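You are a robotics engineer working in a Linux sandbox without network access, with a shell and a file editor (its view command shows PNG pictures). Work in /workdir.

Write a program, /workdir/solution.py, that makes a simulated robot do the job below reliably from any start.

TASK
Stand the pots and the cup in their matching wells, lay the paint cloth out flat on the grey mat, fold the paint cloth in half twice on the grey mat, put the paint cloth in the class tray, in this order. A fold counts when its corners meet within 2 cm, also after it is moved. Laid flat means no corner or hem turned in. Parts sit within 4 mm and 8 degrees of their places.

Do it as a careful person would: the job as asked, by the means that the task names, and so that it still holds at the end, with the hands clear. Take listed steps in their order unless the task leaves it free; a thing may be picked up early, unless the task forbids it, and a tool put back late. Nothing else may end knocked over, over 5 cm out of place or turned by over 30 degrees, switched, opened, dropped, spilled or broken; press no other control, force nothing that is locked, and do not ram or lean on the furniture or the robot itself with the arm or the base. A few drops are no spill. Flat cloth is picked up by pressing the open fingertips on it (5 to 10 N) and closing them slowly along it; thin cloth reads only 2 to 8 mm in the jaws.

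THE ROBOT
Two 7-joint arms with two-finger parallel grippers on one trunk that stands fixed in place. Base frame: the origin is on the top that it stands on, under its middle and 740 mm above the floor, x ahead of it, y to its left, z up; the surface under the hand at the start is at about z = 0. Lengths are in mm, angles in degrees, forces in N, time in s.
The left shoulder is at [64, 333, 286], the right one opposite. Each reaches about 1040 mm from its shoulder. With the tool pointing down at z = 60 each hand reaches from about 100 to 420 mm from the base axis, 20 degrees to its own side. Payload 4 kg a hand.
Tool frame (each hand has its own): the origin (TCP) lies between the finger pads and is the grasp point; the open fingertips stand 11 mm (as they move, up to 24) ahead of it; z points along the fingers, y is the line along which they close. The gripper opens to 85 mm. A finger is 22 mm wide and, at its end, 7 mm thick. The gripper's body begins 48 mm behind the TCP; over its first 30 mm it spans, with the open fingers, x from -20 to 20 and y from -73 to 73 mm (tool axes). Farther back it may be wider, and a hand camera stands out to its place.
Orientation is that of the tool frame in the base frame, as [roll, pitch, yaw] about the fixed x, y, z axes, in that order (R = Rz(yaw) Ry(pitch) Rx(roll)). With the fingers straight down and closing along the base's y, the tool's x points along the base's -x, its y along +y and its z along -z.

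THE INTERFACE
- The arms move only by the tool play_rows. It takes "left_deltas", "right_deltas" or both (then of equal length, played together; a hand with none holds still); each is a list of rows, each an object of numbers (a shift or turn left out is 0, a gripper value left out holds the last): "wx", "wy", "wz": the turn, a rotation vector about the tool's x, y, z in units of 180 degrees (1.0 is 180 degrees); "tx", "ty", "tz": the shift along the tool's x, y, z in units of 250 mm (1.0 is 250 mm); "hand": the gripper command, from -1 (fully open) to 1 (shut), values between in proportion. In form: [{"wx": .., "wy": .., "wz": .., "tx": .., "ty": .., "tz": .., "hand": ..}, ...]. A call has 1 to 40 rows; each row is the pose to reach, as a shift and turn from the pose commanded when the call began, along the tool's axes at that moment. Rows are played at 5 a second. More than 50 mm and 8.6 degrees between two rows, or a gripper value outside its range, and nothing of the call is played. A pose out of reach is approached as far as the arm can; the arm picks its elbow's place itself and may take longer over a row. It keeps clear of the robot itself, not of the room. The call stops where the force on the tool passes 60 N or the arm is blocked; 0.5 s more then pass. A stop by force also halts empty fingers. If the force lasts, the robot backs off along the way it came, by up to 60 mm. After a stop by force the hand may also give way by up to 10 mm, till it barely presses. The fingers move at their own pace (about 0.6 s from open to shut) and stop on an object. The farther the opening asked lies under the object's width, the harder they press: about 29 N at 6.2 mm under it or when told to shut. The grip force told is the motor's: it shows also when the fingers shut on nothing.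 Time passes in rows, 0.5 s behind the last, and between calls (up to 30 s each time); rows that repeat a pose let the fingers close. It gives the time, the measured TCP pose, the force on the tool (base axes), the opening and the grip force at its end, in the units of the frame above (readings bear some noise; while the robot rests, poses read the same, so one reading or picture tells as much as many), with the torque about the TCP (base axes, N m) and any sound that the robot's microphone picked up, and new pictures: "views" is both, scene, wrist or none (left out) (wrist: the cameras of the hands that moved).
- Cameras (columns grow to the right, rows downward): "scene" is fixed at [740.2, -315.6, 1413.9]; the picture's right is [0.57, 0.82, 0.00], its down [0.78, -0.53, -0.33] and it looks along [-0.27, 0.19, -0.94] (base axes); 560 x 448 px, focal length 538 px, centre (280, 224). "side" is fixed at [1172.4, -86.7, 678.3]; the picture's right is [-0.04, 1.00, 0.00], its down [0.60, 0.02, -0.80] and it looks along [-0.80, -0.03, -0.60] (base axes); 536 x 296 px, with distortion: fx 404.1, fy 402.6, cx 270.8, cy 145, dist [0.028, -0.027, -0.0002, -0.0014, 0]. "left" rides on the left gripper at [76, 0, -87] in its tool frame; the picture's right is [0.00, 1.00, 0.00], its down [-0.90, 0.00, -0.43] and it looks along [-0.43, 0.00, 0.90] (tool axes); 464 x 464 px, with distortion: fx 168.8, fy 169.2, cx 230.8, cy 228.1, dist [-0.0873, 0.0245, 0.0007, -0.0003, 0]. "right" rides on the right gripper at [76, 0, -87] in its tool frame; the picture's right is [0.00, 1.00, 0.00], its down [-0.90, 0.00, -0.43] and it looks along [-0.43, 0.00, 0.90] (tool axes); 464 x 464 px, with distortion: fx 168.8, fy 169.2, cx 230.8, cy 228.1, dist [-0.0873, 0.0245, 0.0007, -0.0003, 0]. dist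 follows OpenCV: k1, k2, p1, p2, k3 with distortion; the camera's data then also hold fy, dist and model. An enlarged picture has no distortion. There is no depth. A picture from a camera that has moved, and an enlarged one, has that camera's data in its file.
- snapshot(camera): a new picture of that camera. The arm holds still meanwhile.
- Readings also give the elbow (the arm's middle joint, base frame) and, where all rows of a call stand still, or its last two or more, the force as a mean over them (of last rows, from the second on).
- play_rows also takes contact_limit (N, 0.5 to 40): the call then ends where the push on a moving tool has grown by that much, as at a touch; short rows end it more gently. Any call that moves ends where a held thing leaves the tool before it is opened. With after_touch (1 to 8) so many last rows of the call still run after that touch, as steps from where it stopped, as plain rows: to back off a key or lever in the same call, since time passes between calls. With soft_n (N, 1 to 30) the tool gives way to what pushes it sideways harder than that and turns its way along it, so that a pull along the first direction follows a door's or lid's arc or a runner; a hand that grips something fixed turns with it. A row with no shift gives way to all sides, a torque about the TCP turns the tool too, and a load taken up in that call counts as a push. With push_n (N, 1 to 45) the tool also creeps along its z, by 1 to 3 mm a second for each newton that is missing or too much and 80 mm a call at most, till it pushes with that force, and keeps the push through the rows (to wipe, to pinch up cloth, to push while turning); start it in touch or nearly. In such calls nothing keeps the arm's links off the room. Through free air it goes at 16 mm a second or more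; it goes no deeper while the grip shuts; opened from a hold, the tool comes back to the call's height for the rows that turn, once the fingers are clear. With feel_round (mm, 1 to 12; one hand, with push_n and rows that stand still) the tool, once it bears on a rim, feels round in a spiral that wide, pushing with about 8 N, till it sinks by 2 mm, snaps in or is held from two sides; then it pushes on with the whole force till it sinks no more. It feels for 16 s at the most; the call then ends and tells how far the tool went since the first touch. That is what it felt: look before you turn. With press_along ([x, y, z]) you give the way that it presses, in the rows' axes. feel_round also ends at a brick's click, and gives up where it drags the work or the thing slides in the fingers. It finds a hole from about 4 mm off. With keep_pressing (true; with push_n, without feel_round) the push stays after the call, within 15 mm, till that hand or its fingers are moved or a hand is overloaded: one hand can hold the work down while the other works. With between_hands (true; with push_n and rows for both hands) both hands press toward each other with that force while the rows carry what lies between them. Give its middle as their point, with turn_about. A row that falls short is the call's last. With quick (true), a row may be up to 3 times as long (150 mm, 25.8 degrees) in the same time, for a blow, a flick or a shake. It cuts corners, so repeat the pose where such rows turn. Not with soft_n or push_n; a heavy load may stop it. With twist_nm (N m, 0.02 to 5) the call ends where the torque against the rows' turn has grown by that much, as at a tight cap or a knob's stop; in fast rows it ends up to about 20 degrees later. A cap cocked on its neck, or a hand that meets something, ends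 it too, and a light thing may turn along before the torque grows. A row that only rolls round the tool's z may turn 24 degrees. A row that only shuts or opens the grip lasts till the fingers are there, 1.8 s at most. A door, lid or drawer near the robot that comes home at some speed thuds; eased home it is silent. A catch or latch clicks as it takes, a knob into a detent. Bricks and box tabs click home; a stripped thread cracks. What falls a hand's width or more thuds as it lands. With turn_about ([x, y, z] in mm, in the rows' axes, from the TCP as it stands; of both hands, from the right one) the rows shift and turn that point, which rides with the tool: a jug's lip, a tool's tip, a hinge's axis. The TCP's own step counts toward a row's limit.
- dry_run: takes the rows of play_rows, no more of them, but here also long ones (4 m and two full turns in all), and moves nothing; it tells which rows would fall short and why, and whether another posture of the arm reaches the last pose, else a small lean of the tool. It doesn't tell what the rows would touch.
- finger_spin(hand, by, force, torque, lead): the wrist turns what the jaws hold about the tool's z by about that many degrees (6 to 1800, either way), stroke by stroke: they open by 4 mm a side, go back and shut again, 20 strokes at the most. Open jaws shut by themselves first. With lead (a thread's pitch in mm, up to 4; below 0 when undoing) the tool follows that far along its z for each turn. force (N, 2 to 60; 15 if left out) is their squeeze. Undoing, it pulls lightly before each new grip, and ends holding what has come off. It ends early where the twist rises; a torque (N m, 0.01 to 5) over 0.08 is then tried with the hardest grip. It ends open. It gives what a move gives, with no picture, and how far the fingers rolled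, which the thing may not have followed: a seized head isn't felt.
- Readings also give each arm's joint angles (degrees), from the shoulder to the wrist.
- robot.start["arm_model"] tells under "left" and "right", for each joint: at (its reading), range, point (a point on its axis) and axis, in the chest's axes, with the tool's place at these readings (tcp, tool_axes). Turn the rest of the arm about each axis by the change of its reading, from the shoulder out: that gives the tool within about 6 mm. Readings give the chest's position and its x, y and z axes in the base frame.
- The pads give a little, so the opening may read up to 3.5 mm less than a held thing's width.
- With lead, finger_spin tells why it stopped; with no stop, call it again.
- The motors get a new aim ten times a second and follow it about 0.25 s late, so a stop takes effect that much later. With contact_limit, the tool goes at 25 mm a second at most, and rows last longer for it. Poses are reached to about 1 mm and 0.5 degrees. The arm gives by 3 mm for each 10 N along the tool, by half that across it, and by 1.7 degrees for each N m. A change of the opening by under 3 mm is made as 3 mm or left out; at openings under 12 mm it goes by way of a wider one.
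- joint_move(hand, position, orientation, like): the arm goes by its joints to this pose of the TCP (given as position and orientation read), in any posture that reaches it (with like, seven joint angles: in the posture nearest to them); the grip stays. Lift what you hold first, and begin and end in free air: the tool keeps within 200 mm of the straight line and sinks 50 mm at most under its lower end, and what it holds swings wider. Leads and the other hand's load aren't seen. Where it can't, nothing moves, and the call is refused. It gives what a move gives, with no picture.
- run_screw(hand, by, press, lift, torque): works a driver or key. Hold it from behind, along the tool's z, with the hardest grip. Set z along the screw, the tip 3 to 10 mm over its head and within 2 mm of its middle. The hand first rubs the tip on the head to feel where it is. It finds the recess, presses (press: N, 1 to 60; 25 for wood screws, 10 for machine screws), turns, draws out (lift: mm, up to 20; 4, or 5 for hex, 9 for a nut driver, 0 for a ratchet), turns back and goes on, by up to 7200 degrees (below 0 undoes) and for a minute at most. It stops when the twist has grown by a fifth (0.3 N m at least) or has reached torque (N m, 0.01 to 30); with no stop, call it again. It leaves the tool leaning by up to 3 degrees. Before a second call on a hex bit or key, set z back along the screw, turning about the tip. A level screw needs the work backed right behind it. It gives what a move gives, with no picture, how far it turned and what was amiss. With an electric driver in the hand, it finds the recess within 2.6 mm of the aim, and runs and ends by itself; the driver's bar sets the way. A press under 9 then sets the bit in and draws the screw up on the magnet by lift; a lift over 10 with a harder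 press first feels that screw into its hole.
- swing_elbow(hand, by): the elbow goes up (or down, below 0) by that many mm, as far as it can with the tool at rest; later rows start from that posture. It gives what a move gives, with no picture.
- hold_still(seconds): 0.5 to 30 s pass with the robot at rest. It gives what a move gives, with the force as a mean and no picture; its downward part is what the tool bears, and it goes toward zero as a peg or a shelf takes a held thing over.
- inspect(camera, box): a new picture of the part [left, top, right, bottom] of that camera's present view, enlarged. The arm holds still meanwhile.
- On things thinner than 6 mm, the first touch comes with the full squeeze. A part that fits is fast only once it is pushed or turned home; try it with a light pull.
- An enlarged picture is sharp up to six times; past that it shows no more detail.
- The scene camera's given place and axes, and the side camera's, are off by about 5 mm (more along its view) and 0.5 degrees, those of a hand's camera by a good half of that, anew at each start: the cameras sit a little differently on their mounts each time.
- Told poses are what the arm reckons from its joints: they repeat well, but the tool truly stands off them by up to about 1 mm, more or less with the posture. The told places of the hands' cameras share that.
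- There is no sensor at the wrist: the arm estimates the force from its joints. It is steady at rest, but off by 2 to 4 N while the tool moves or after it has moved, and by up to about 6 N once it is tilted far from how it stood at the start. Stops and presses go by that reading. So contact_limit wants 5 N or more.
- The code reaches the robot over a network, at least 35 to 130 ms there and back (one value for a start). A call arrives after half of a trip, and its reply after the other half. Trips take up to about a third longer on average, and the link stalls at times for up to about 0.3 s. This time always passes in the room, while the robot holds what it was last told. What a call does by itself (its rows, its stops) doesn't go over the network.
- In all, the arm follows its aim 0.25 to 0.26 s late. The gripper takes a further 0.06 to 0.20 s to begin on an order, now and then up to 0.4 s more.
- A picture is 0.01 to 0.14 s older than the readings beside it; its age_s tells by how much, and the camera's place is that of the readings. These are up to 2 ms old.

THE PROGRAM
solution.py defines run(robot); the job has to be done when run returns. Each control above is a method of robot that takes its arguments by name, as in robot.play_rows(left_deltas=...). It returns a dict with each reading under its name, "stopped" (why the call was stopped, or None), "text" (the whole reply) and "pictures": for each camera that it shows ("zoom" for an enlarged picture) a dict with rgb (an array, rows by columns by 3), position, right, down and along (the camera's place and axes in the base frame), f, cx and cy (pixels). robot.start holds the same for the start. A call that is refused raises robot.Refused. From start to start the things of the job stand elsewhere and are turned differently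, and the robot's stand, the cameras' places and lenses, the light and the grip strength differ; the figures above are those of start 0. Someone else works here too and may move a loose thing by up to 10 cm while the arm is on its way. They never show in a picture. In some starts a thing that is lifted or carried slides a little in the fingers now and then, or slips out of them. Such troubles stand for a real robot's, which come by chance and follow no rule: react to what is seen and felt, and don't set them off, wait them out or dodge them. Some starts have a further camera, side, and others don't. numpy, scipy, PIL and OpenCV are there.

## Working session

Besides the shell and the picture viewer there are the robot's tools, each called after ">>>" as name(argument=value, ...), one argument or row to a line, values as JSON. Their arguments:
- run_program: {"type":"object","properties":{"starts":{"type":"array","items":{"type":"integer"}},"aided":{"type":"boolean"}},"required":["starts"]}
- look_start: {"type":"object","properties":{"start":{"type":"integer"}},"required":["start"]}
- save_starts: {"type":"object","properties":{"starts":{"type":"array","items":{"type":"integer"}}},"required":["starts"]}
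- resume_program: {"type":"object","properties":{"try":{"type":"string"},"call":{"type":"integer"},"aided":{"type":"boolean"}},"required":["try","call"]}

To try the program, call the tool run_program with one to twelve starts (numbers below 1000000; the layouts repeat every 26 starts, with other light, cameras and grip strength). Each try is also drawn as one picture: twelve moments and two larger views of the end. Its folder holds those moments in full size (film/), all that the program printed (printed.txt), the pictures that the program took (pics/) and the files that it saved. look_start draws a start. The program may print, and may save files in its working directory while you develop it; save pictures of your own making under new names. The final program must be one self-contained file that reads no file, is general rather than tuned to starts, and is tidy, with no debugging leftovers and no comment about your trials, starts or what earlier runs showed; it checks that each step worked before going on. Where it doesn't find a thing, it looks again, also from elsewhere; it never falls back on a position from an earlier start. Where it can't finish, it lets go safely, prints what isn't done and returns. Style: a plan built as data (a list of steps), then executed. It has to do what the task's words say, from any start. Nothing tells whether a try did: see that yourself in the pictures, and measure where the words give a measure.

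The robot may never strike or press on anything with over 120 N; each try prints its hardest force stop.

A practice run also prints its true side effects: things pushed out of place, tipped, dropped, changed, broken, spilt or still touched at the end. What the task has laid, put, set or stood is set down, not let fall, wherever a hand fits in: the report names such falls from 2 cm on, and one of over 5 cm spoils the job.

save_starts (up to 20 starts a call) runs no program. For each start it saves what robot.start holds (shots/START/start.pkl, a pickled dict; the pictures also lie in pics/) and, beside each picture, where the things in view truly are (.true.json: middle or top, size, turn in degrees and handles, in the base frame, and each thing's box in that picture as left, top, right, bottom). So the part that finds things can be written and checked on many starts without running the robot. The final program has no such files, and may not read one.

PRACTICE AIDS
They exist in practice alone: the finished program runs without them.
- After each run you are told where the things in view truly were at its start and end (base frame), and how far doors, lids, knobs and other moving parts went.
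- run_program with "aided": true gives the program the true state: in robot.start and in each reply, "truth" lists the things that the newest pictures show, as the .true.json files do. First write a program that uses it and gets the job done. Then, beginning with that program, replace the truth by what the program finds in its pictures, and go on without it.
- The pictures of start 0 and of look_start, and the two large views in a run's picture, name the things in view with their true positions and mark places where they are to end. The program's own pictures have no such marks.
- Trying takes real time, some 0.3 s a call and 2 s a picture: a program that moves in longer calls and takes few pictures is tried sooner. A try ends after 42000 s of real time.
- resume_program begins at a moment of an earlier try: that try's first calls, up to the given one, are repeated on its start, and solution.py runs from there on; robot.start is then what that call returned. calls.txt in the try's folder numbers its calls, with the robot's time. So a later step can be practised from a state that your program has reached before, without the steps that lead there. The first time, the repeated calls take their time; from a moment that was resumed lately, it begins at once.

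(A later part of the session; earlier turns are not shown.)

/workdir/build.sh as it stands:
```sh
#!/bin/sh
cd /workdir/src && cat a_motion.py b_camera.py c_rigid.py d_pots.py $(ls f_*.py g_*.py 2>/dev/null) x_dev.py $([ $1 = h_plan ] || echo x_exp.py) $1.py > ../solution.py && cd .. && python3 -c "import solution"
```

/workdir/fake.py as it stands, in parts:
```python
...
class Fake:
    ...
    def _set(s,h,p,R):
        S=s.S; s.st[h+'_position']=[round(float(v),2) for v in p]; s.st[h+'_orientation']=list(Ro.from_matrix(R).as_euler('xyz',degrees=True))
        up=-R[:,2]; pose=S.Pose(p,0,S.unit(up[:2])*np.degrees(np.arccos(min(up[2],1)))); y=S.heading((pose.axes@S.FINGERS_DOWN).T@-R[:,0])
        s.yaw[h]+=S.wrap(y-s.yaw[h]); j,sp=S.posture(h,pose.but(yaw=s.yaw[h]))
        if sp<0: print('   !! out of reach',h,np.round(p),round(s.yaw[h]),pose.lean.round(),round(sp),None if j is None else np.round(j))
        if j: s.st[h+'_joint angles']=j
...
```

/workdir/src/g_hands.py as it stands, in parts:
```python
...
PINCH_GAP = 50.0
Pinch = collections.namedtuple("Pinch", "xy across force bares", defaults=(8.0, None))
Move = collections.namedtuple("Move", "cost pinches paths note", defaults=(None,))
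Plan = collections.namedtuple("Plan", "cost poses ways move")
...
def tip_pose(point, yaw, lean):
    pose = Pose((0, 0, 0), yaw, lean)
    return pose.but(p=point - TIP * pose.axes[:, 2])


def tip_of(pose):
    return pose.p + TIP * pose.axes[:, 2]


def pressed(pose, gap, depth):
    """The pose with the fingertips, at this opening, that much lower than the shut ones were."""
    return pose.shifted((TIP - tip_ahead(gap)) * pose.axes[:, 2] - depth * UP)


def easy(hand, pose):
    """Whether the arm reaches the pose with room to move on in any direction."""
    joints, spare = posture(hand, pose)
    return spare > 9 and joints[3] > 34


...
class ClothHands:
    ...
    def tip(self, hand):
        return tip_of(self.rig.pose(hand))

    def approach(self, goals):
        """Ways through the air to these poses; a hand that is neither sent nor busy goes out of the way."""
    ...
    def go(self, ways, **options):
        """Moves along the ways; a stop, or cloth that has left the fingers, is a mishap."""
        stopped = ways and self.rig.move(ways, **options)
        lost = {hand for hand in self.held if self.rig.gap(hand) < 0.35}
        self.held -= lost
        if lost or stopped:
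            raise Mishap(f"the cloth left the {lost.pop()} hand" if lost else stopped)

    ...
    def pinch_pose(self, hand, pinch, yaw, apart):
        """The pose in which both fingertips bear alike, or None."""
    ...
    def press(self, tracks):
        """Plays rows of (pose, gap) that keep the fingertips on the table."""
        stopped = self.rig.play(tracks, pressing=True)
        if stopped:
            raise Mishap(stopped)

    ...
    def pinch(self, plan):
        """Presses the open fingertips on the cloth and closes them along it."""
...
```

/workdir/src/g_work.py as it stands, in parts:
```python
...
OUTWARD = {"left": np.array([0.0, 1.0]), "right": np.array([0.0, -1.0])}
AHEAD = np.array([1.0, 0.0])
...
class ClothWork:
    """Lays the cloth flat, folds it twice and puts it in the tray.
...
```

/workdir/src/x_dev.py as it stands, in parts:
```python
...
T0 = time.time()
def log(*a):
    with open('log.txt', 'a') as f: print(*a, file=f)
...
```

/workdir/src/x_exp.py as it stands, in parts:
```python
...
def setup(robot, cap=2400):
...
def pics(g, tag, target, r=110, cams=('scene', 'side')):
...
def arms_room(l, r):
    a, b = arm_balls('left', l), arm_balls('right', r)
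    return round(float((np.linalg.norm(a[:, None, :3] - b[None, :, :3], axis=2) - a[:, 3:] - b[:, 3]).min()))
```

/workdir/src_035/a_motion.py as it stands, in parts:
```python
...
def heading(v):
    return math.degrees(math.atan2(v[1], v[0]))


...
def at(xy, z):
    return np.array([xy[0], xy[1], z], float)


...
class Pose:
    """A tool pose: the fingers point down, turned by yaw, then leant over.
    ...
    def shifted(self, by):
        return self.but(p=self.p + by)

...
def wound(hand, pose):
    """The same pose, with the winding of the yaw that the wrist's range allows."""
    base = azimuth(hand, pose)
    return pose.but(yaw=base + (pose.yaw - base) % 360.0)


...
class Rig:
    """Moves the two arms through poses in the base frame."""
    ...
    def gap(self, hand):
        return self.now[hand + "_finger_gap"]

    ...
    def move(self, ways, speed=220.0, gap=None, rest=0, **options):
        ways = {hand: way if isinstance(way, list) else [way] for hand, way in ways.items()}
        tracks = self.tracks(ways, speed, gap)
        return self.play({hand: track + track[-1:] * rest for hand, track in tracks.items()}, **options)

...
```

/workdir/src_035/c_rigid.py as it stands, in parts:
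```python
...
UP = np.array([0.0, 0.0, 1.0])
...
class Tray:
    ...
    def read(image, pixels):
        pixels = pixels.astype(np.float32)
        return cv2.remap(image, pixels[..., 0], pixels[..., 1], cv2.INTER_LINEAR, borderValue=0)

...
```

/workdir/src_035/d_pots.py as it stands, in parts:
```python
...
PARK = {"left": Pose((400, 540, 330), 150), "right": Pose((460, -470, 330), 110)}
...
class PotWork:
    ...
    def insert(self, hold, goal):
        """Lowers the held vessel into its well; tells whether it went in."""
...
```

```bash
cd /workdir && cat src/x_dev.py src/x_exp.py src/e19.py src/e20.py; cat fake.py t18.py mt.py
```

```text
import time
T0 = time.time()
def log(*a):
    with open('log.txt', 'a') as f: print(*a, file=f)
def thing(r, name):
    return [t for t in (r.get('truth') or []) if t['name'].startswith(name)]
def true_xy(g, v):
    t = thing(g.now, v.paint + ' ')
    return t[0]['centre'] if t else ''
def trace(g, hands, tag=''):
    L = g.now; g.n = getattr(g, 'n', 0) + 1
    log(f"     .{tag} t={L['t']} R{time.time()-T0:.0f}", *[f"{h[0]}:{L[h+'_position']} F{[round(v) for v in L[h+'_ft_force']]} g{L[h+'_finger_gap']} q{[round(v) for v in L[h+'_joint angles']]}".replace(', ',',') for h in hands], ' '.join(L.get('pictures') or {}))
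    for l in L['text'].split('\n'):
        if not l.startswith(('t:', 'left_', 'right_', 'chest', 'left joints', 'right joints')): log('       !', l[:220])
def truth(g, r=None, quiet=False):
    t = thing(r or g.now, 'paint cloth')
    if not t:
        t = thing(g.call('snapshot', camera='scene'), 'paint cloth')
    if t:
        t = t[0]; g.open = t.get('lies_open')
        if not quiet: log('  TRUE cloth', {k: v for k, v in t.items() if k not in ('name', 'box', 'corners')})
        return np.array(t['own_corners']), np.array(t['centre'])
V = dict(rounds=20, cap=6000, bare=0.0, cf=8.0)
def short_truth(g, r=None):
    t = thing(r or g.now, 'paint cloth')
    if t: g.C = np.array(t[0]['own_corners']); g.open = t[0].get('lies_open')
    return (str(np.array(t[0]['own_corners']).round().astype(int).tolist()).replace(' ', ''), t[0].get('lies_open')) if t else None
def overtime():
    if time.time() - T0 > V.get('cap', 3000): raise Trouble('time')
def peek(W, tag, target=None, r=110):
    if target is not None and V.get('cams') and tag not in V.get('skip', ()):
        pics(W.rig, tag, target, r, V['cams'].get(tag, V['cams'][None]))
    elif V.get('peek', True):
        r = W.rig.call('snapshot', camera='scene'); log('PEEK', tag, r.get('t'), short_truth(W.rig, r))
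    overtime()
def report(W, sight, hand):
    g = W.rig; g.k = getattr(g, 'k', 0) + 1; T = short_truth(g); C = g.C[:, :2] if T else np.zeros((4, 2))
    log('SIGHT', g.k, hand, g.now['t'], T, [(int(np.argmin(np.linalg.norm(C - k.xy, axis=1))), round(float(np.min(np.linalg.norm(C - k.xy, axis=1)))), k.side, round(k.score, 2), round(k.tip, 1)) for k in sight.corners])
    G = sight.grid; im = np.ascontiguousarray(sight.picture.astype(np.uint8)); px = lambda p: tuple(int(round(x)) for x in G.cell(p)[::-1])
    for k in sight.corners:
        cv2.line(im, px(k.place(-5, -5)), px(k.place(55, -5)), (0, 255, 0), 1); cv2.line(im, px(k.place(-5, -5)), px(k.place(-5, 80)), (0, 255, 0), 1)
    for k, p in enumerate(C): cv2.circle(im, px(p), 4, [(0, 255, 0), (0, 255, 255), (0, 0, 255), (255, 0, 255)][k], 1)
    cv2.imwrite('sight%02d.png' % g.k, im[::-1, ::-1, ::-1])
    overtime()
def mismatch(g):
    if not hasattr(g, 'C'): return None
    C = g.C[:, :2]
    return round(norm(C[0] - C[1])), round(norm(C[2] - C[3])), round(max(norm(p - q) for p in C for q in C))
import os, re
SETUP = {6: ([496.75, -312.22], [0.08, -3.25, -1.7, -0.22, -0.14, 0.03], (411., 172.)), 13: ([495.66, -313.28], [-0.88, 2.07, 3.25, -0.07, 0.74, 0.47], (411., 166.))}
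def setup(robot, cap=2400):
    global T0; T0 = time.time()
    g = Rig(robot); S = int(re.search(r'start(\d+)', os.getcwd())[1]); V.update(cap=cap)
    tray, mount, mat = SETUP[S]
    g.mount['right'] = np.array(mount)
    P = PotWork.__new__(PotWork); P.rig = g; P.tray = Tray(tray, 0, []); W = ClothWork(g, P)
    W.mat = Mat(np.array(mat), mat[0] + 250, mat[0] + 290); W.hands.tray = P.tray
    P.check_tray = lambda: None; P.lies = {}; P.stood = set()
    return g, W, W.hands
def pics(g, tag, target, r=110, cams=('scene', 'side')):
    g.np = getattr(g, 'np', 0) + 1
    for cam in cams:
        if cam in HANDS: v = g.as_view(cam, g.call('snapshot', camera=cam)['pictures'][cam])
        else:
            g.fixed = getattr(g, 'fixed', {})
            if cam not in g.fixed:
                try: g.fixed[cam] = View(g.robot.snapshot(camera=cam)['pictures'][cam])
                except Exception: g.fixed[cam] = None
            v = g.fixed[cam]
            if v is None: continue
        px = v.pixels([target + r * np.array(d) for d in np.vstack([np.eye(3), -np.eye(3)])])
        c = v.pixels([target])[0]; h = min(max((px.max(0) - px.min(0)).max() / 2, 30), 140)
        box = np.clip([c - h, c + h], 0, v.rgb.shape[1::-1]).round().astype(int).ravel().tolist()
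        try: z = g.call('inspect', camera=cam, box=box)
        except g.robot.Refused as e: log('inspect refused', e); continue
        cv2.imwrite('x%02d_%s_%s.png' % (g.np, tag, cam), np.asarray(z['pictures']['zoom']['rgb'])[..., ::-1])
        t = short_truth(g, z)
    log('PIC', g.np, tag, g.now['t'], t, {h: (tip_of(g.pose(h)).round().astype(int).tolist(), round(g.pose(h).yaw), g.gap(h)) for h in HANDS})
    overtime()
def corners(g):
    short_truth(g, g.call('snapshot', camera='scene')); return g.C.copy()
def spread_of(C): return round(max(norm(p - q) for p in C for q in C))
def arm_balls(hand, pose, gap=50):
    j = posture(hand, pose)[0]; wrist = pose.p - WRIST_TO_TCP * pose.axes[:, 2]
    out = unit(at(wrist - SHOULDER[hand], 0)); s = math.radians(j[1])
    elbow = SHOULDER[hand] + UPPER_ARM * (math.sin(s) * out + math.cos(s) * UP)
    b = hand_balls(gap); B = [np.hstack([pose.p + b[:, :3] @ pose.axes.T, b[:, 3:]])]
    for a, c in ((SHOULDER[hand], elbow), (elbow, wrist)): B.append(np.hstack([np.linspace(a, c, 10), np.full((10, 1), 52)]))
    return np.vstack(B)
def arms_room(l, r):
    a, b = arm_balls('left', l), arm_balls('right', r)
    return round(float((np.linalg.norm(a[:, None, :3] - b[None, :, :3], axis=2) - a[:, 3:] - b[:, 3]).min()))
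def run(robot):
    g, W, H = setup(robot, 3000)
    V['cams'] = {None: ('scene', 'side'), 'bared': ('scene', 'side', 'left'), 'foldlift': ('side', 'left'), 'traylift': ('side', 'right')}
    try:
        W.place = np.array([497., 140.])
        log('FLAT', W.is_flat(), W.quad.round())
        V['skip'] = ('foldlift', 'foldlaid')
        W.fold_once(); log('ONCE', W.is_folded_once(), W.quad.round(), g.C.round())
        V['skip'] = ()
        W.fold_twice(); log('TWICE', W.is_folded_twice(), W.quad.round(), spread_of(g.C))
        pics(g, 'folded', at(W.place, 5), 120)
        W.put_in_tray(); log('TRAY', W.is_in_tray(), W.quad.round(), spread_of(g.C))
        pics(g, 'end', at(W.place, 5), 130)
    except Exception as e:
        import traceback; log(traceback.format_exc())
STARTS = [1, 4, 5, 6, 7, 8, 16, 17, 20, 22, 13, 31]
LAND = [dict(lz=18, ll=0, lx=0, rel=[(0, 0, 20), (0, 0, 40), (12, -3, 40), (26, -3, 40), (34, 4, 40), (36, 25, 40), (36, 60, 40)]),
        dict(lz=27, ll=0, lx=0, rel=[(0, 0, 14), (0, 0, 26), (12, -6, 26), (24, -12, 26), (36, -12, 26), (42, 0, 26), (42, 50, 26)]),
        dict(lz=14, ll=0, lx=0, rel=[(0, 0, 20), (0, 0, 34), (0, 2, 34), (0, 20, 34), (0, 60, 34)])]
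ORDERS = [('s24', 's42', 'edge', 'corner'), ('s42', 'edge', 's24', 'hard'), ('edge', 's24', 'corner', 's42'), ('s32', 'corner', 'hard', 'edge')]
def watch(g, H, W):
    crease = W.quad[:2]; top = crease[np.argmax(crease[:, 1])]
    for lean in ((0, 60), (10, 58), (20, 55), (30, 50), (40, 42)):
        pose = tip_pose(at(top + (0, 60), 58), 180 + heading(lean), lean)
        if easy('left', pose): break
    H.pinning.discard('left'); H.pinning.add('right')
    if norm(g.pose('left').p - pose.p) < 90: g.move({'left': pose})
    else: g.move(H.approach({'left': pose}), gap=85)
    H.pinning = {'left'}
def regrasp(g, H, W, kind):
    q = W.quad; front = q[:2].mean(axis=0); inward = unit(q[2:].mean(axis=0) - front); creep = np.zeros(2)
    if kind[0] == 's':
        d = int(kind[1:]); wide, force, out = d + 18, 6, -inward; creep = inward / 2
        pose = tip_pose(at(front + (d - wide / 2) * inward, 2.5), heading(inward) + 90, -6 * inward)
    elif kind == 'corner':
        O = q[:2][np.argmin(q[:2, 1])]; out = -unit(inward + unit(front - O)); wide, force = 74, 4
        pose = tip_pose(at(O - 22 * out, 0), heading(out), (0, 0))
    else:
        inset, lean, force = (3, 0, 8) if kind == 'edge' else (17, 24, 14); wide, out = 50, -inward
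        pose = tip_pose(at(front + inset * inward, 11 * math.sin(math.radians(lean))), heading(out), lean * out)
    pose = wound('right', pose)
    H.go(H.approach({'right': pose.shifted(45 * UP)}), gap=wide)
    H.press({'right': [(pressed(pose, wide, depth), wide) for depth in (-25, -12, -6, -3, -1, 0, 0, 0)]})
    f = g.now['right_ft_force'][2]; depth = np.clip(0.6 * (force - f), -2, 8)
    if kind[0] == 's': pics(g, kind + 'P', at(front, 10), 45, ('left',))
    gaps = (wide, *np.linspace(wide, 13, round(wide / 8))[1:], 0, 0)
    H.held.add('right')
    H.press({'right': [(pressed(pose, x, depth).shifted(at(creep * (wide - max(x, 8)), 0)), x) for x in gaps]})
    log('GRASP', kind, f, round(depth, 1), g.gap('right'), g.now['right_ft_force'], H.tip('right').round(1), front.round(1))
    return out
def put_down(g, H, kind, out):
    H.held.clear(); p = g.pose('right')
    if kind[0] == 's': steps = [(4, 0, 18), (12, 0, 34), (20, 3, 34), (30, 12, 34), (32, 60, 34)]
    else: steps = [(0, 0, 20), (0, 1, 50), (0, 20, 50), (0, 60, 50)]
    g.play({'right': [(p.shifted(at(out * a, u)), x) for a, u, x in steps]})
def run(robot):
    import os, re
    S = int(re.search(r'start(\d+)', os.getcwd())[1]); k = STARTS.index(S)
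    V.update(cap=7000, rounds=30, bares=False, hin=(18, 24, 14, 21)[k % 4], hf=(8, 8, 8, 11)[k % 4], **LAND[k % 3]); order = ORDERS[k // 3]
    log('VARIANT', k, V['hin'], V['hf'], k % 3, order)
    g = rig = Rig(robot); pots = PotWork(rig); W = ClothWork(rig, pots); H = W.hands
    try:
        plan = make_plan(pots, W); n = [s.what for s in plan].index('fold the cloth a second time')
        execute(plan[:n], W); overtime()
        V['cams'] = {None: ('scene',), 'foldlift': ('left',), 'foldlaid': ('left', 'scene')}
        W.fold_twice(); ok = W.is_folded_twice(); log('TWICE', ok, W.quad.round().tolist(), spread_of(g.C))
        for i, kind in enumerate(order):
            before = g.C.copy(); watch(g, H, W); front = W.quad[:2].mean(axis=0)
            pics(g, 'c%d' % i, at(front + (12, 68), 10), 40, ('left',))
            out = regrasp(g, H, W, kind); p = g.pose('right')
            pics(g, kind + 'C', at(front + (12, 30), 10), 45, ('left',))
            if i < 3:
                H.go({'right': [p.shifted(at(4 * out, 20)), p.shifted(at(14 * out, 55))]}, speed=80, rest=1)
                pics(g, kind + 'L', at(front + (15, 30), 30), 60, ('left',))
                H.go({'right': [p.shifted(at(26 * out, 25)), p.shifted(at(42 * out, 7))]}, speed=80)
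                gap = g.gap('right'); put_down(g, H, kind, out); W.place = W.place + 38 * out
                W.is_folded_twice()
            else:
                tray = pots.tray; u = 27; s = H.tip('right')[:2]; course = heading(front - W.quad.mean(axis=0))
                pts = [at(s, 25), at(s + (-25, -45), 40), at(s + (-10, -120), 55)] + [at(tray.place(uv), z) for uv, z in (((u + 5, 170), 75), ((u + 5, 90), 75), ((u, -10), 40), ((u, -60), 25), ((u, -85), 14))]
                H.go(follow({'right': p}, {'right': trailing(pts, course)}), speed=90); gap = g.gap('right')
                put_down(g, H, kind, 0.5 * along(tray.yaw - 90)); H.pinning.clear(); W.place = tray.place(Tray.BAY); W.is_in_tray()
            log('CYCLE', i, kind, gap, spread_of(before), '->', spread_of(g.C), (before - before.mean(axis=0))[:, :2].round().astype(int).tolist(), (g.C - g.C.mean(axis=0))[:, :2].round().astype(int).tolist())
    except Exception as e:
        import traceback; log(traceback.format_exc())
    log('END', rig.now['t'], round(time.time() - T0))
"""kinematic stand-in for the robot (no physics)"""
import numpy as np, dev, copy
from scipy.spatial.transform import Rotation as Ro
class Fake:
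    class Refused(Exception): pass
    def __init__(s, i, S):
        s.S=S; s.start=dev.shot(i); s.st={k:v for k,v in s.start.items() if k not in('pictures','arm_model')}; s.st['stopped']=None; s.st['text']=''
        s.yaw={h:S.Rig(s).pose(h).yaw for h in S.HANDS}; s.worst=99
    def _set(s,h,p,R):
        S=s.S; s.st[h+'_position']=[round(float(v),2) for v in p]; s.st[h+'_orientation']=list(Ro.from_matrix(R).as_euler('xyz',degrees=True))
        up=-R[:,2]; pose=S.Pose(p,0,S.unit(up[:2])*np.degrees(np.arccos(min(up[2],1)))); y=S.heading((pose.axes@S.FINGERS_DOWN).T@-R[:,0])
        s.yaw[h]+=S.wrap(y-s.yaw[h]); j,sp=S.posture(h,pose.but(yaw=s.yaw[h]))
        if sp<0: print('   !! out of reach',h,np.round(p),round(s.yaw[h]),pose.lean.round(),round(sp),None if j is None else np.round(j))
        if j: s.st[h+'_joint angles']=j
    def play_rows(s,**k):
        for h in s.S.HANDS:
            rows=k.get(h+'_deltas')
            if not rows: continue
            p=np.array(s.st[h+'_position']); R=Ro.from_euler('xyz',s.st[h+'_orientation'],degrees=True).as_matrix(); lp,lR=p,R
            for r in rows:
                q=p+R@np.array([r['tx'],r['ty'],r['tz']])*250; Q=R@Ro.from_rotvec(np.array([r['wx'],r['wy'],r['wz']])*np.pi).as_matrix()
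                if np.linalg.norm(q-lp)>50.01 or np.degrees(Ro.from_matrix(lR.T@Q).magnitude())>8.61: print('   !! row too long',np.linalg.norm(q-lp),np.degrees(Ro.from_matrix(lR.T@Q).magnitude()))
                s._set(h,q,Q); lp,lR=q,Q
                if 'hand' in r: s.st[h+'_finger_gap']=max((1-r['hand'])*42.5,2.0)
            n=len(rows)
        s.st['t']=round(s.st['t']+n*0.2+0.6,1)
        return dict(s.st)
    def joint_move(s,hand,position,orientation,like):
        s.yaw[hand]=s.S.wound(hand,s.S.Pose(position,orientation[2]+180)).yaw
        s._set(hand,np.array(position),Ro.from_euler('xyz',orientation,degrees=True).as_matrix()); return dict(s.st)
    def dry_run(s,**k): return {'text':'ok'}
    def inspect(s,**k): return {}
    def snapshot(s,**k): return {}
import sys, os, importlib, numpy as np
sys.path.insert(0,'/workdir'); import solution as S; from fake import Fake
os.makedirs('/tmp/x_start6',exist_ok=True); os.chdir('/tmp/x_start6')
S.log=lambda *a: print(*a) if not str(a[0]).startswith('     .') else None
f=Fake(6,S)
for h,p in (('right',(460,-100,330)),('left',(400,540,330))):
    f.yaw[h]=150; f._set(h,np.array(p),S.Pose(p,150).axes)
f.start=dict(f.st)
S.pics=lambda g,tag,*a,**k: print('PIC',tag,{h:(S.tip_of(g.pose(h)).round().tolist(),round(g.pose(h).yaw),g.pose(h).lean.round().tolist()) for h in S.HANDS},S.arms_room(g.pose('left'),g.pose('right')))
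S.peek=lambda W,tag,*a: S.pics(W.rig,tag)
S.Rig.gap=lambda s,h: 2.0
Q=[[[374,322],[374,-68],[510,-68],[510,322]],[[438,195],[438,59],[633,59],[633,195]],[[0,0]]*4]
def shows(W,*a): W.quad=np.array(Q.pop(0),float); W.rig.C=np.zeros((4,3))
def flat(W): W.quad=np.array([(632,337),(637,-53),(363,-54),(359,332)],float)
S.ClothWork.shows_fold=shows; S.ClothWork.is_flat=flat
S.run(f)
"""mt.py RUN_startS cols size pattern... -> v/a.png"""
import sys,glob,cv2,numpy as np,dev
d=sys.argv[1]; cols=int(sys.argv[2]); sz=int(sys.argv[3]); ims=[]
for p in sys.argv[4:]:
    for f in sorted(glob.glob(f'runs/{d}/x{p}.png')):
        im=cv2.imread(f)[...,::-1]; s=sz/max(im.shape[:2]); im=cv2.resize(im,None,fx=s,fy=s,interpolation=cv2.INTER_AREA)
        cv2.putText(im,(f.split('/')[1].split('start')[1]+' ' if '*' in d else '')+f.split('/')[-1][1:-4],(2,11),0,0.4,(255,255,0),1); ims.append(im)
dev.save('a.png',dev.tiles(ims,cols))
```

```bash
cd /workdir && for d in runs/037_start*; do echo "== $d $(grep VARIANT $d/log.txt | cut -c1-20)"; awk '/^HEM/{f=1} f&&/^HEM|plan |press |^PINCH|PIC.*fold|^TWICE/{print} /^TWICE/{exit}' $d/log.txt | cut -c1-230 | sed 's/, /,/g' | grep -v "^TWICE\|foldhang\|foldlaid" ; grep -h "^TWICE" $d/log.txt | awk '{print "TWICE",$2,$NF}'; done 2>/dev/null | head -120
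```

```text
== runs/037_start1 VARIANT 0 18 8 0 ('s
HEM [[384.7,125.9],[523.9,126.8]] true [[516.0,325.0,1.0],[525.0,-68.0,1.0],[525.0,-67.0,2.0],[517.0,319.0,3.0]]
  plan 2 160 18 None {'right': (181,[-18.0,-0.0]),'left': (181,[18.0,0.0])}
   press right 6.6 2.8
   press left 7.1 2.5
PINCH {'right': (6.0,8),'left': (6.8,9)}
PIC 1 foldlift 653.1 ('[[519,302,1],[518,-52,1],[519,-51,2],[520,296,3]]',0.46) {'left': ([506,127,30],181,6.5),'right': ([399,126,30],181,3.6)}
TWICE False 17
== runs/037_start13 VARIANT 10 14 8 1 ('
HEM [[384.1,122.3],[522.3,119.9]] true [[527.0,317.0,6.0],[517.0,-73.0,2.0],[516.0,-75.0,1.0],[524.0,315.0,1.0]]
  plan 2 160 18 None {'right': (179,[-18.0,0.0]),'left': (179,[18.0,-0.0])}
   press right 8.6 1.6
   press left 9.7 1.0
PINCH {'right': (2.4,6),'left': (4.3,7)}
PIC 1 foldlift 387.4 ('[[520,297,7],[514,-53,2],[513,-55,1],[519,296,1]]',0.47) {'left': ([507,121,29],179,4.3),'right': ([398,122,31],179,2.4)}
TWICE True 10
== runs/037_start16 VARIANT 6 14 8 0 ('e
HEM [[381.4,129.7],[519.0,129.1]] true [[520.0,326.0,2.0],[517.0,-63.0,3.0],[515.0,-66.0,2.0],[518.0,326.0,1.0]]
  plan 2 159 18 None {'right': (179,[-18.0,0.0]),'left': (179,[18.0,-0.0])}
   press right 7.0 2.6
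   press left 6.6 2.8
PINCH {'right': (4.0,6),'left': (6.8,7)}
PIC 1 foldlift 754.8 ('[[522,304,2],[514,-43,3],[512,-46,2],[520,304,1]]',0.46) {'left': ([505,129,30],180,6.8),'right': ([395,130,30],179,3.6)}
TWICE True 10
== runs/037_start17 VARIANT 7 21 11 1 ('
HEM [[381.5,129.2],[518.5,127.8]] true [[513.0,329.0,1.0],[509.0,-69.0,2.0],[501.0,-73.0,1.0],[518.0,321.0,1.0]]
  plan 2 167 18 None {'right': (180,[-18.0,0.0]),'left': (180,[18.0,-0.0])}
   press right 7.2 2.5
   press left 9.3 3.0
PINCH {'right': (3.6,5),'left': (6.4,14)}
PIC 1 foldlift 896.4 ('[[520,300,1],[514,-49,3],[523,-43,1],[526,288,1]]',0.45) {'left': ([498,128,30],180,2.8),'right': ([396,128,30],179,3.6)}
TWICE False 31
== runs/037_start20 VARIANT 8 18 8 2 ('e
HEM [[383.9,126.1],[522.1,126.5]] true [[520.0,-71.0,1.0],[520.0,317.0,1.0],[522.0,318.0,2.0],[524.0,-68.0,2.0]]
  plan 2 161 18 None {'right': (181,[-18.0,-0.0]),'left': (181,[18.0,0.0])}
   press right 5.5 3.5
   press left 9.3 1.2
PINCH {'right': (5.5,6),'left': (6.5,10)}
PIC 1 foldlift 713.4 ('[[506,-58,1],[533,290,1],[540,283,3],[516,-48,2]]',0.45) {'left': ([504,127,30],181,3.2),'right': ([398,126,29],181,2.1)}
TWICE False 56
== runs/037_start22 VARIANT 9 24 8 0 ('s
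HEM [[384.0,-2.7],[523.5,-0.5]] true [[514.0,200.0,1.0],[515.0,-197.0,1.0],[520.0,-198.0,2.0],[517.0,196.0,2.0]]
  plan 2 164 18 None {'right': (180,[-18.0,0.0]),'left': (180,[18.0,-0.0])}
   press right 10.3 1.0
   press left 10.1 1.0
PINCH {'right': (4.3,6),'left': (4.3,6)}
PIC 1 foldlift 393.4 ('[[518,176,1],[518,-177,1],[547,-153,1],[520,172,2]]',0.46) {'left': ([499,0,30],180,4.1),'right': ([398,-3,30],180,4.3)}
TWICE True 12
== runs/037_start31 VARIANT 11 21 11 2 (
HEM [[383.7,127.2],[522.2,129.4]] true [[522.0,-71.0,2.0],[515.0,322.0,1.0],[516.0,324.0,2.0],[525.0,-65.0,7.0]]
  plan 2 163 18 None {'right': (181,[-18.0,-0.0]),'left': (181,[18.0,0.0])}
   press right 5.8 3.3
   press left 7.4 4.2
PINCH {'right': (3.6,6),'left': (4.8,9)}
PIC 1 foldlift 655.5 ('[[521,-52,2],[521,307,1],[543,286,1],[523,-45,7]]',0.46) {'left': ([502,130,30],181,2.3),'right': ([398,127,30],181,3.2)}
TWICE False 129
== runs/037_start4 VARIANT 1 24 8 1 ('s
HEM [[384.8,127.0],[523.7,126.7]] true [[516.0,328.0,1.0],[516.0,-69.0,1.0],[516.0,-70.0,3.0],[518.0,324.0,3.0]]
  plan 2 167 18 None {'right': (180,[-18.0,0.0]),'left': (180,[18.0,-0.0])}
   press right 6.2 3.1
   press left 7.5 2.3
PINCH {'right': (4.0,7),'left': (3.2,8)}
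PIC 1 foldlift 473.9 ('[[523,302,1],[516,-52,1],[529,-36,5],[526,297,2]]',0.45) {'left': ([499,127,30],180,3.2),'right': ([399,126,29],180,4.0)}
TWICE False 35
== runs/037_start5 VARIANT 2 14 8 2 ('s
HEM [[380.2,129.0],[518.1,127.5]] true [[511.0,-72.0,2.0],[513.0,323.0,1.0],[516.0,326.0,2.0],[517.0,-66.0,3.0]]
  plan 2 160 18 None {'right': (180,[-18.0,0.0]),'left': (180,[18.0,-0.0])}
   press right 7.1 2.5
   press left 13.2 1.0
PINCH {'right': (4.4,6),'left': (4.0,7)}
PIC 1 foldlift 620.9 ('[[513,-51,3],[514,307,2],[516,304,3],[517,-46,4]]',0.46) {'left': ([504,128,30],180,2.4),'right': ([394,129,30],180,4.4)}
TWICE False 100
== runs/037_start6 VARIANT 3 21 11 0 ('
== runs/037_start7 VARIANT 4 18 8 1 ('s
HEM [[380.2,77.5],[518.1,77.5]] true [[516.0,276.0,5.0],[517.0,-119.0,4.0],[515.0,-122.0,3.0],[515.0,274.0,1.0]]
  plan 2 161 18 None {'right': (180,[-18.0,-0.0]),'left': (180,[18.0,0.0])}
   press right 5.6 3.4
   press left 8.1 1.9
PINCH {'right': (4.5,6),'left': (4.8,8)}
PIC 1 foldlift 347.6 ('[[522,252,6],[517,-97,4],[515,-100,3],[520,251,1]]',0.47) {'left': ([500,77,30],180,4.8),'right': ([394,77,30],180,4.5)}
TWICE True 15
== runs/037_start8 VARIANT 5 24 8 2 ('s
```

```bash
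cd /workdir && sed -n '130,146p' runs/037_start7/calls.txt | cut -c1-120; grep -n "MAT\|TRAY\|tray" runs/037_start7/log.txt | head -5 | cut -c1-200; cat runs/037_start7/printed.txt | head; ls runs/037_start7 | head -50 | tr '\n' ' '
```

```text
130 305.9 s play_rows
131 305.9 s snapshot
132 312.5 s play_rows
133 312.5 s snapshot
134 317.9 s play_rows
135 317.9 s snapshot
136 320.0 s play_rows
137 325.2 s play_rows
138 329.8 s play_rows
139 329.8 s inspect
140 330.6 s dry_run
141 335.4 s play_rows
142 337.5 s play_rows
143 346.6 s play_rows
144 347.6 s play_rows
145 347.6 s snapshot
146 347.6 s inspect
14:tray [ 495.12 -363.32] 0.04 ['black', 'blue', 'red', 'yellow', 'white'] [ 2.68 -0.5  -1.94  0.13 -0.13 -0.09] 0.30391394535197946
15:DONE find the tray and its wells 20.6
32:  tray check 5 [[0.1, -0.3], [0.3, -0.3]]
52:  tray check 5 [[-0.2, 0.1], [0.1, 0.1]]
82:  tray check 4 [[-1.2, -0.3], [0.4, -0.3]]
calls.txt film film.png log.txt pics printed.txt sight01.png sight02.png sight03.png sight04.png sight05.png sight06.png sight07.png sight08.png sight09.png sight10.png sight11.png sight12.png solution.py x01_foldlift_left.png x02_foldhang_scene.png x03_foldlaid_left.png x03_foldlaid_scene.png x04_c0_left.png x05_s42P_left.png x06_s42C_left.png x07_s42L_left.png x08_c1_left.png x09_edgeC_left.png x10_edgeL_left.png x11_c2_left.png x12_s24P_left.png x13_s24C_left.png x14_s24L_left.png x15_c3_left.png x16_hardC_left.png 
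```

```bash
cd /workdir
python3 - <<'E'
import re
s=open('src/x_exp.py').read()
s=s.replace("SETUP = {6:","SETUP = {7: ([495.12, -363.32], [2.68, -0.5, -1.94, 0.13, -0.13, -0.09], (408., 121.)), 6:")
s=s.replace("def corners(g):","def trial(): return int(re.search(r'(\\d+)_start', os.getcwd())[1]) if re.search(r'(\\d+)_start', os.getcwd()) else 0\ndef corners(g):")
open('src/x_exp.py','w').write(s)
E
cat > src/e21.py <<'E'
def watch(g, H, hand, target, way):
    for lean in (60, 55, 50, 42):
        pose = tip_pose(at(target + 75 * way, 58), 180 + heading(way), lean * way)
        pose = wound(hand, pose)
        if easy(hand, pose): break
    return pose
def scoop(g, H, hand, edge, inward, d, out, lean, force, yaw, tag='s', cams=('left', 'right')):
    wide = d + out
    pose = wound(hand, tip_pose(at(edge + (d - wide / 2) * inward, (wide / 2 + 7) * math.sin(math.radians(abs(lean)))), yaw, -lean * inward))
    H.go(H.approach({hand: pose.shifted(45 * UP)}), gap=wide)
    H.press({hand: [(pressed(pose, wide, depth), wide) for depth in (-25, -12, -6, -3, -1, 0, 0, 0)]})
    f = g.now[hand + '_ft_force'][2]; depth = np.clip(0.6 * (force - f), -2, 8)
    track = lambda gaps: {hand: [(pressed(pose, x, depth + (wide - x) / 2 * math.sin(math.radians(lean))).shifted(at(inward / 2 * (wide - max(x, 6)), 0)), x) for x in gaps]}
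    H.press(track([wide, wide])); pics(g, tag + 'P', at(edge + 10 * inward, 8), 40, cams)
    half = max(d - 9, 14)
    H.press(track([*np.linspace(wide, half, 6)[1:], half])); pics(g, tag + 'H', at(edge + 10 * inward, 8), 40, cams)
    log('HALF', g.now[hand + '_ft_force'], g.gap(hand))
    H.press(track([*np.linspace(half, 13, 4)[1:], 0, 0] if half > 14 else [0, 0])); pics(g, tag + 'C', at(edge + 10 * inward, 8), 40, cams)
    log('SCOOP', d, out, lean, f, round(depth, 1), g.gap(hand), g.now[hand + '_ft_force'], H.tip(hand).round(1))
VARS = [dict(d=42, out=12, lean=3, force=7), dict(d=24, out=14, lean=4, force=7), dict(d=42, out=12, lean=6, force=7), dict(d=30, out=14, lean=6, force=7)]
def run(robot):
    g, W, H = setup(robot, 1500); v = VARS[(trial() - 38) % len(VARS)]; log('VARIANT', os.getcwd(), v)
    try:
        C = corners(g); log('C', C.tolist()); hem = C[:, :2].mean(axis=0); inward = -AHEAD
        w = watch(g, H, 'right', hem + 10 * inward, OUTWARD['right'])
        g.move(H.approach({'right': w, 'left': PARK['left']}), gap=85); H.pinning.add('right')
        scoop(g, H, 'left', hem, inward, v['d'], v['out'], v['lean'], v['force'], 90)
        p = g.pose('left'); g.move({'left': [p.shifted((0, 0, 20)), p.shifted((-10, 0, 50))]}, speed=60, rest=1)
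        pics(g, 'L', at(hem + 30 * inward, 30), 60, ('left', 'right', 'scene'))
    except Exception as e:
        import traceback; log(traceback.format_exc())
E
./build.sh e21 && cat > t20.py <<'E'
import sys, os, numpy as np
sys.path.insert(0,'/workdir'); import solution as S; from fake import Fake
N=int(sys.argv[1]); os.makedirs(f'/tmp/{N:03d}_start7',exist_ok=True); os.chdir(f'/tmp/{N:03d}_start7')
S.log=lambda *a: print(*a) if not str(a[0]).startswith('     .') else None
f=Fake(7,S)
for h,p in (('right',(400,0,330)),('left',(400,540,330))):
    f.yaw[h]=150; f._set(h,np.array(p),S.Pose(p,150).axes)
f.start=dict(f.st)
S.pics=lambda g,tag,*a,**k: print('PIC',tag,{h:(S.tip_of(g.pose(h)).round().tolist(),round(g.pose(h).yaw),g.pose(h).lean.round().tolist()) for h in S.HANDS},S.arms_room(g.pose('left'),g.pose('right')))
S.peek=lambda W,tag,*a: S.pics(W.rig,tag)
S.Rig.gap=lambda s,h: 4.0
def corners(g): g.C=np.array([[516.0,276.0,5.0],[517.0,-119.0,4.0],[515.0,-122.0,3.0],[515.0,274.0,1.0]]); return g.C
S.corners=corners
def shows(W,*a): W.quad=np.array([[438,195],[438,59],[633,59],[633,195]],float)
S.ClothWork.shows_fold=shows
S.run(f)
E
python3 t20.py 38; grep -n "^PARK\|^CAMERA_ON\|^UP\|^def other\|^ROBOT_POSTS" -A1 src/*.py | cut -c1-170; ls runs/037_start7/pics | head -4
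```

```text
VARIANT /tmp/038_start7 {'d': 42, 'out': 12, 'lean': 3, 'force': 7}
C [[516.0, 276.0, 5.0], [517.0, -119.0, 4.0], [515.0, -122.0, 3.0], [515.0, 274.0, 1.0]]
       ! 
       ! 
       ! 
       ! 
PIC sP {'left': ([501.0, 77.0, -7.0], 90, [3.0, 0.0]), 'right': ([506.0, 2.0, 58.0], 90, [-0.0, -60.0])} 13
       ! 
PIC sH {'left': ([490.0, 77.0, -4.0], 90, [3.0, 0.0]), 'right': ([506.0, 2.0, 58.0], 90, [-0.0, -60.0])} 10
HALF [0.0, 0.0, 0.0] 4.0
       ! 
PIC sC {'left': ([477.0, 77.0, -4.0], 90, [3.0, 0.0]), 'right': ([506.0, 2.0, 58.0], 90, [-0.0, -60.0])} 6
SCOOP 42 12 3 0.0 4.2 4.0 [0.0, 0.0, 0.0] [476.8  77.2  -3.8]
       ! 
PIC L {'left': ([467.0, 77.0, 46.0], 90, [3.0, 0.0]), 'right': ([506.0, 2.0, 58.0], 90, [-0.0, -60.0])} 43
src/a_motion.py:14:UPPER_ARM, FOREARM, WRIST_TO_TCP = 421.0, 314.0, 309.5
src/a_motion.py-15-FINGERS_DOWN = np.diag([-1.0, 1.0, -1.0])
--
src/c_rigid.py:8:UP = np.array([0.0, 0.0, 1.0])
src/c_rigid.py-9-TABLE = ((-100.0, -640.0), (720.0, 540.0))
--
src/d_pots.py:2:CAMERA_ON_TOOL = np.array([76.0, 0.0, -87.0])
src/d_pots.py:3:PARK = {"left": Pose((400, 540, 330), 150), "right": Pose((460, -470, 330), 110)}
src/d_pots.py-4-REST = Pose((420, -250, 250), 180)
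src/d_pots.py:5:ROBOT_POSTS = np.array([(0, 0, 48, 50), (52, -11, 15, 105), (52, 11, 15, 105), (25, 0, 28, 105), (-10, 0, 28, 200),
src/d_pots.py-6-                        (-50, 0, 32, 400), (-100, 0, 50, 900), (60, -330, 58, 340), (60, 330, 58, 340)], float)
--
src/d_pots.py:13:def other(hand):
src/d_pots.py-14-    return HANDS[hand == "left"]
000_left.json
000_left.png
000_right.json
000_right.png
```

```bash
cd /workdir && sed -i "s/v\['force'\], 90)/v['force'], 270)/; s/target + 75 \* way/target + 85 * way/" src/e21.py && ./build.sh e21 && python3 t20.py 38 | grep -v "^       !" | cut -c1-200
```

```text
VARIANT /tmp/038_start7 {'d': 42, 'out': 12, 'lean': 3, 'force': 7}
C [[516.0, 276.0, 5.0], [517.0, -119.0, 4.0], [515.0, -122.0, 3.0], [515.0, 274.0, 1.0]]
PIC sP {'left': ([501.0, 77.0, -7.0], 270, [3.0, 0.0]), 'right': ([506.0, -8.0, 58.0], 90, [-0.0, -60.0])} 61
PIC sH {'left': ([490.0, 77.0, -4.0], 270, [3.0, 0.0]), 'right': ([506.0, -8.0, 58.0], 90, [-0.0, -60.0])} 62
HALF [0.0, 0.0, 0.0] 4.0
PIC sC {'left': ([477.0, 77.0, -4.0], 270, [3.0, 0.0]), 'right': ([506.0, -8.0, 58.0], 90, [-0.0, -60.0])} 62
SCOOP 42 12 3 0.0 4.2 4.0 [0.0, 0.0, 0.0] [476.8  77.2  -3.8]
PIC L {'left': ([467.0, 77.0, 46.0], 270, [3.0, 0.0]), 'right': ([506.0, -8.0, 58.0], 90, [-0.0, -60.0])} 71
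```

>>> resume_program(
  try="037_start7",
  call=139,
  aided=true,
)

```text
start 7: the program ran to its end; ended at 351 s after 26 calls; force stops 0; side effects: paint cloth is still touched; picture: runs/038_start7/film.png
truly, at the start (base frame, mm): white class paint pot middle [185.0, -190.0, 22.0], turned -121.0 degrees; yellow class paint pot middle [117.0, -45.0, 22.0], turned -12.0 degrees; red class paint pot middle [605.0, -163.0, 22.0], turned -13.0 degrees; blue class paint pot middle [-2.0, -114.0, 22.0], turned 59.0 degrees; black class paint pot middle [246.0, -204.0, 22.0], turned -113.0 degrees; green rinsing cup middle [500.0, -189.0, 30.0], turned -98.0 degrees; paint cloth middle [263.0, -396.0, 22.0], its own corners [[289.0, -406.0, 1.0], [178.0, -483.0, 3.0], [347.0, -448.0, 1.0], [275.0, -240.0, 1.0]], 30% lying open; grey mat top [410.0, 120.0, 0.0], turned -90.0 degrees; class tray top [522.0, -362.0, 6.0], turned -90.0 degrees; class tray middle [495.0, -362.0, 10.0], turned -90.0 degrees
truly, at the end (base frame, mm): white class paint pot middle [404.0, -263.0, 28.0], turned -92.0 degrees; yellow class paint pot middle [403.0, -300.0, 28.0], turned -49.0 degrees; red class paint pot middle [403.0, -339.0, 28.0], turned -14.0 degrees; blue class paint pot middle [403.0, -377.0, 28.0], turned 109.0 degrees; black class paint pot middle [403.0, -415.0, 28.0], turned -73.0 degrees; green rinsing cup middle [406.0, -455.0, 36.0], turned -98.0 degrees; paint cloth middle [448.0, 78.0, 16.0], its own corners [[524.0, 248.0, 2.0], [529.0, -85.0, 4.0], [528.0, -87.0, 3.0], [523.0, 252.0, 1.0]], 44% lying open; grey mat top [410.0, 120.0, 0.0], turned -90.0 degrees; class tray top [522.0, -362.0, 6.0], turned -90.0 degrees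; class tray middle [495.0, -362.0, 10.0], turned -90.0 degrees; folded teal t-shirt middle [530.0, 497.0, 10.0], turned -91.0 degrees; folded teal t-shirt middle [531.0, 505.0, 31.0], turned -89.0 degrees
```

```bash
cd /workdir; grep -v "^     \.\|^       !" runs/038_start7/log.txt | cut -c1-220 | sed 's/, /,/g'; python3 mt.py 038_start7 5 300 '*_right' '*_left' '*scene'
```

```text
VARIANT /workdir/runs/038_start7 {'d': 42,'out': 12,'lean': 3,'force': 7}
C [[516.0,276.0,5.0],[517.0,-119.0,4.0],[515.0,-122.0,3.0],[515.0,274.0,1.0]]
PIC 1 sP 344.8 ('[[516,276,5],[517,-119,4],[515,-122,3],[515,274,1]]',0.52) {'left': ([501,77,-2],270,54.0),'right': ([506,-7,58],90,85.2)}
PIC 2 sH 346.8 ('[[517,276,5],[519,-116,4],[517,-117,3],[515,274,1]]',0.52) {'left': ([492,77,0],270,32.1),'right': ([506,-7,58],90,85.2)}
HALF [2.4,-0.7,3.4] 32.1
PIC 3 sC 348.6 ('[[519,267,3],[520,-111,4],[519,-112,3],[518,266,1]]',0.48) {'left': ([480,77,2],270,6.3),'right': ([506,-7,58],90,85.2)}
SCOOP 42 12 3 1.5 3.3 6.3 [4.0,-1.9,7.1] [479.5  76.7   1.7]
PIC 4 L 350.7 ('[[524,248,2],[529,-85,4],[528,-87,3],[523,252,1]]',0.44) {'left': ([469,77,52],270,6.3),'right': ([506,-7,57],90,85.2)}
```

View /workdir/v/a.png

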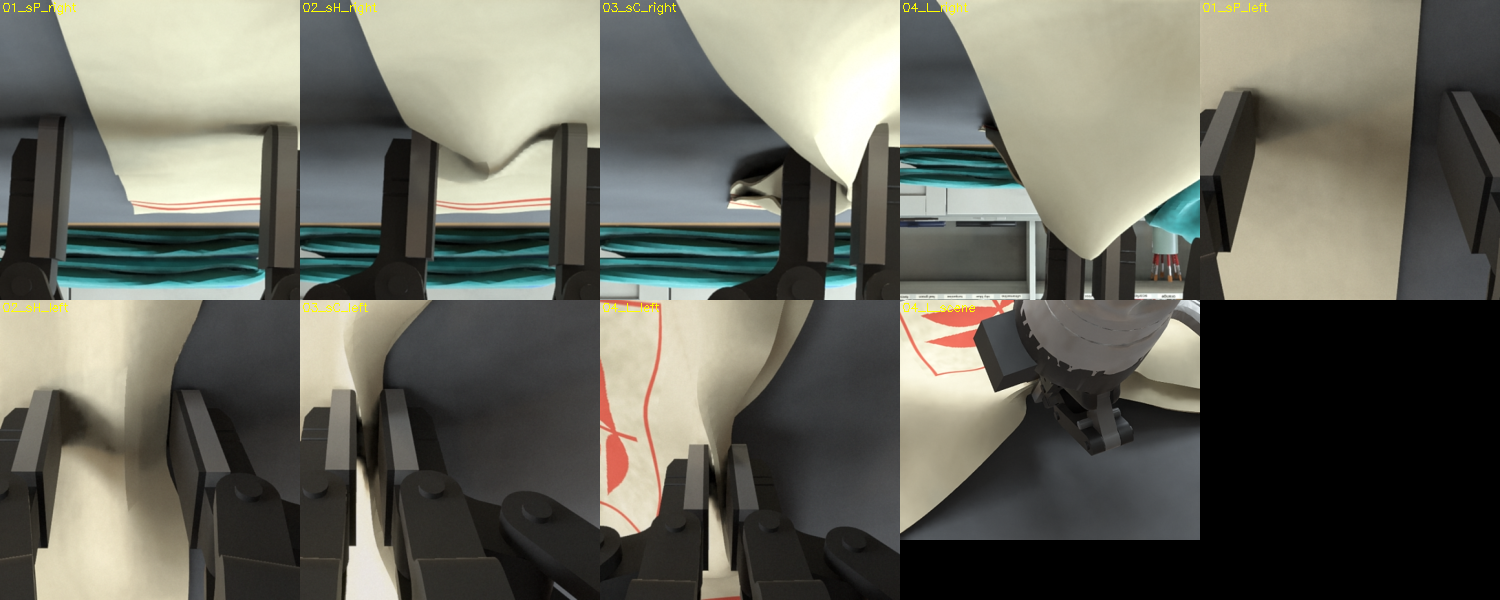

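```bash
cd /workdir
python3 - <<'E'
s=open('src/e21.py').read()
s=s[:s.index('VARS =')]+'''
def t_scoop(g, W, H, hem, v):
    inward = -AHEAD
    w = watch(g, H, 'right', hem + 10 * inward, OUTWARD['right'])
    H.pinning.add('left'); g.move(H.approach({'right': w}), gap=85); H.pinning = {'right'}
    scoop(g, H, 'left', hem, inward, v['d'], v['out'], v['lean'], v['force'], 270)
    p = g.pose('left'); g.move({'left': [p.shifted((0, 0, 20)), p.shifted((-10, 0, 50))]}, speed=60, rest=1)
    pics(g, 'L', at(hem + 30 * inward, 30), 60, ('left', 'right', 'scene'))
def t_tent(g, W, H, hem, v):
    O = hem - (136 - 14) * AHEAD
    pose = H.pinch_pose('right', Pinch(O, 90), 180, -18 * AHEAD)
    w = wound('left', tip_pose(at(hem + (30, 0), 75), 180, 24 * AHEAD))
    g.move(H.approach({'right': pose.shifted(45 * UP), 'left': w}), gap=PINCH_GAP); H.pinning.add('left')
    H.pinch(Plan(0, {'right': pose}, None, Move(0, {'right': Pinch(O, 90)}, None)))
    pics(g, 'O', at(hem, 5), 70, ('left', 'scene')); p = g.pose('right')
    for dx, dz in v['path']:
        g.move({'right': p.shifted((dx, 0, dz))}, speed=80, rest=1)
        pics(g, 'T', at(hem + (dx, 0), 10), 70, ('left', 'scene'))
VARS = {39: (t_scoop, dict(d=24, out=14, lean=4, force=7)), 40: (t_tent, dict(path=[(0, 30), (-50, 30), (-50, 70), (-20, 105)]))}
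def run(robot):
    g, W, H = setup(robot, 1500); f, v = VARS[trial()]; log('VARIANT', v)
    try:
        C = corners(g); f(g, W, H, C[:, :2].mean(axis=0), v)
    except Exception as e:
        import traceback; log(traceback.format_exc())
    log('END', g.now['t'], round(time.time() - T0))
'''
open('src/e21.py','w').write(s)
E
./build.sh e21 && for n in 39 40; do python3 t20.py $n | grep -v "^       !" | cut -c1-200; done
```

```text
VARIANT {'d': 24, 'out': 14, 'lean': 4, 'force': 7}
PIC sP {'left': ([511.0, 77.0, -4.0], 270, [4.0, -0.0]), 'right': ([506.0, -8.0, 58.0], 90, [-0.0, -60.0])} 62
PIC sH {'left': ([499.0, 77.0, -3.0], 270, [4.0, -0.0]), 'right': ([506.0, -8.0, 58.0], 90, [-0.0, -60.0])} 62
HALF [0.0, 0.0, 0.0] 4.0
PIC sC {'left': ([495.0, 77.0, -4.0], 270, [4.0, -0.0]), 'right': ([506.0, -8.0, 58.0], 90, [-0.0, -60.0])} 62
SCOOP 24 14 4 0.0 4.2 4.0 [0.0, 0.0, 0.0] [494.8  77.2  -3.7]
PIC L {'left': ([485.0, 77.0, 46.0], 270, [4.0, -0.0]), 'right': ([506.0, -8.0, 58.0], 90, [-0.0, -60.0])} 69
END 16.6 0
VARIANT {'path': [(0, 30), (-50, 30), (-50, 70), (-20, 105)]}
   press right 0.0 6.8
PINCH {'right': (4.0, 0)}
PIC O {'left': ([546.0, 77.0, 75.0], 180, [24.0, 0.0]), 'right': ([394.0, 77.0, -3.0], 180, [-18.0, 0.0])} 76
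PIC T {'left': ([546.0, 77.0, 75.0], 180, [24.0, 0.0]), 'right': ([394.0, 77.0, 27.0], 180, [-18.0, 0.0])} 62
PIC T {'left': ([546.0, 77.0, 75.0], 180, [24.0, 0.0]), 'right': ([344.0, 77.0, 27.0], 180, [-18.0, 0.0])} 69
PIC T {'left': ([546.0, 77.0, 75.0], 180, [24.0, 0.0]), 'right': ([344.0, 77.0, 67.0], 180, [-18.0, 0.0])} 58
PIC T {'left': ([546.0, 77.0, 75.0], 180, [24.0, 0.0]), 'right': ([374.0, 77.0, 102.0], 180, [-18.0, 0.0])} 44
END 16.0 0
```

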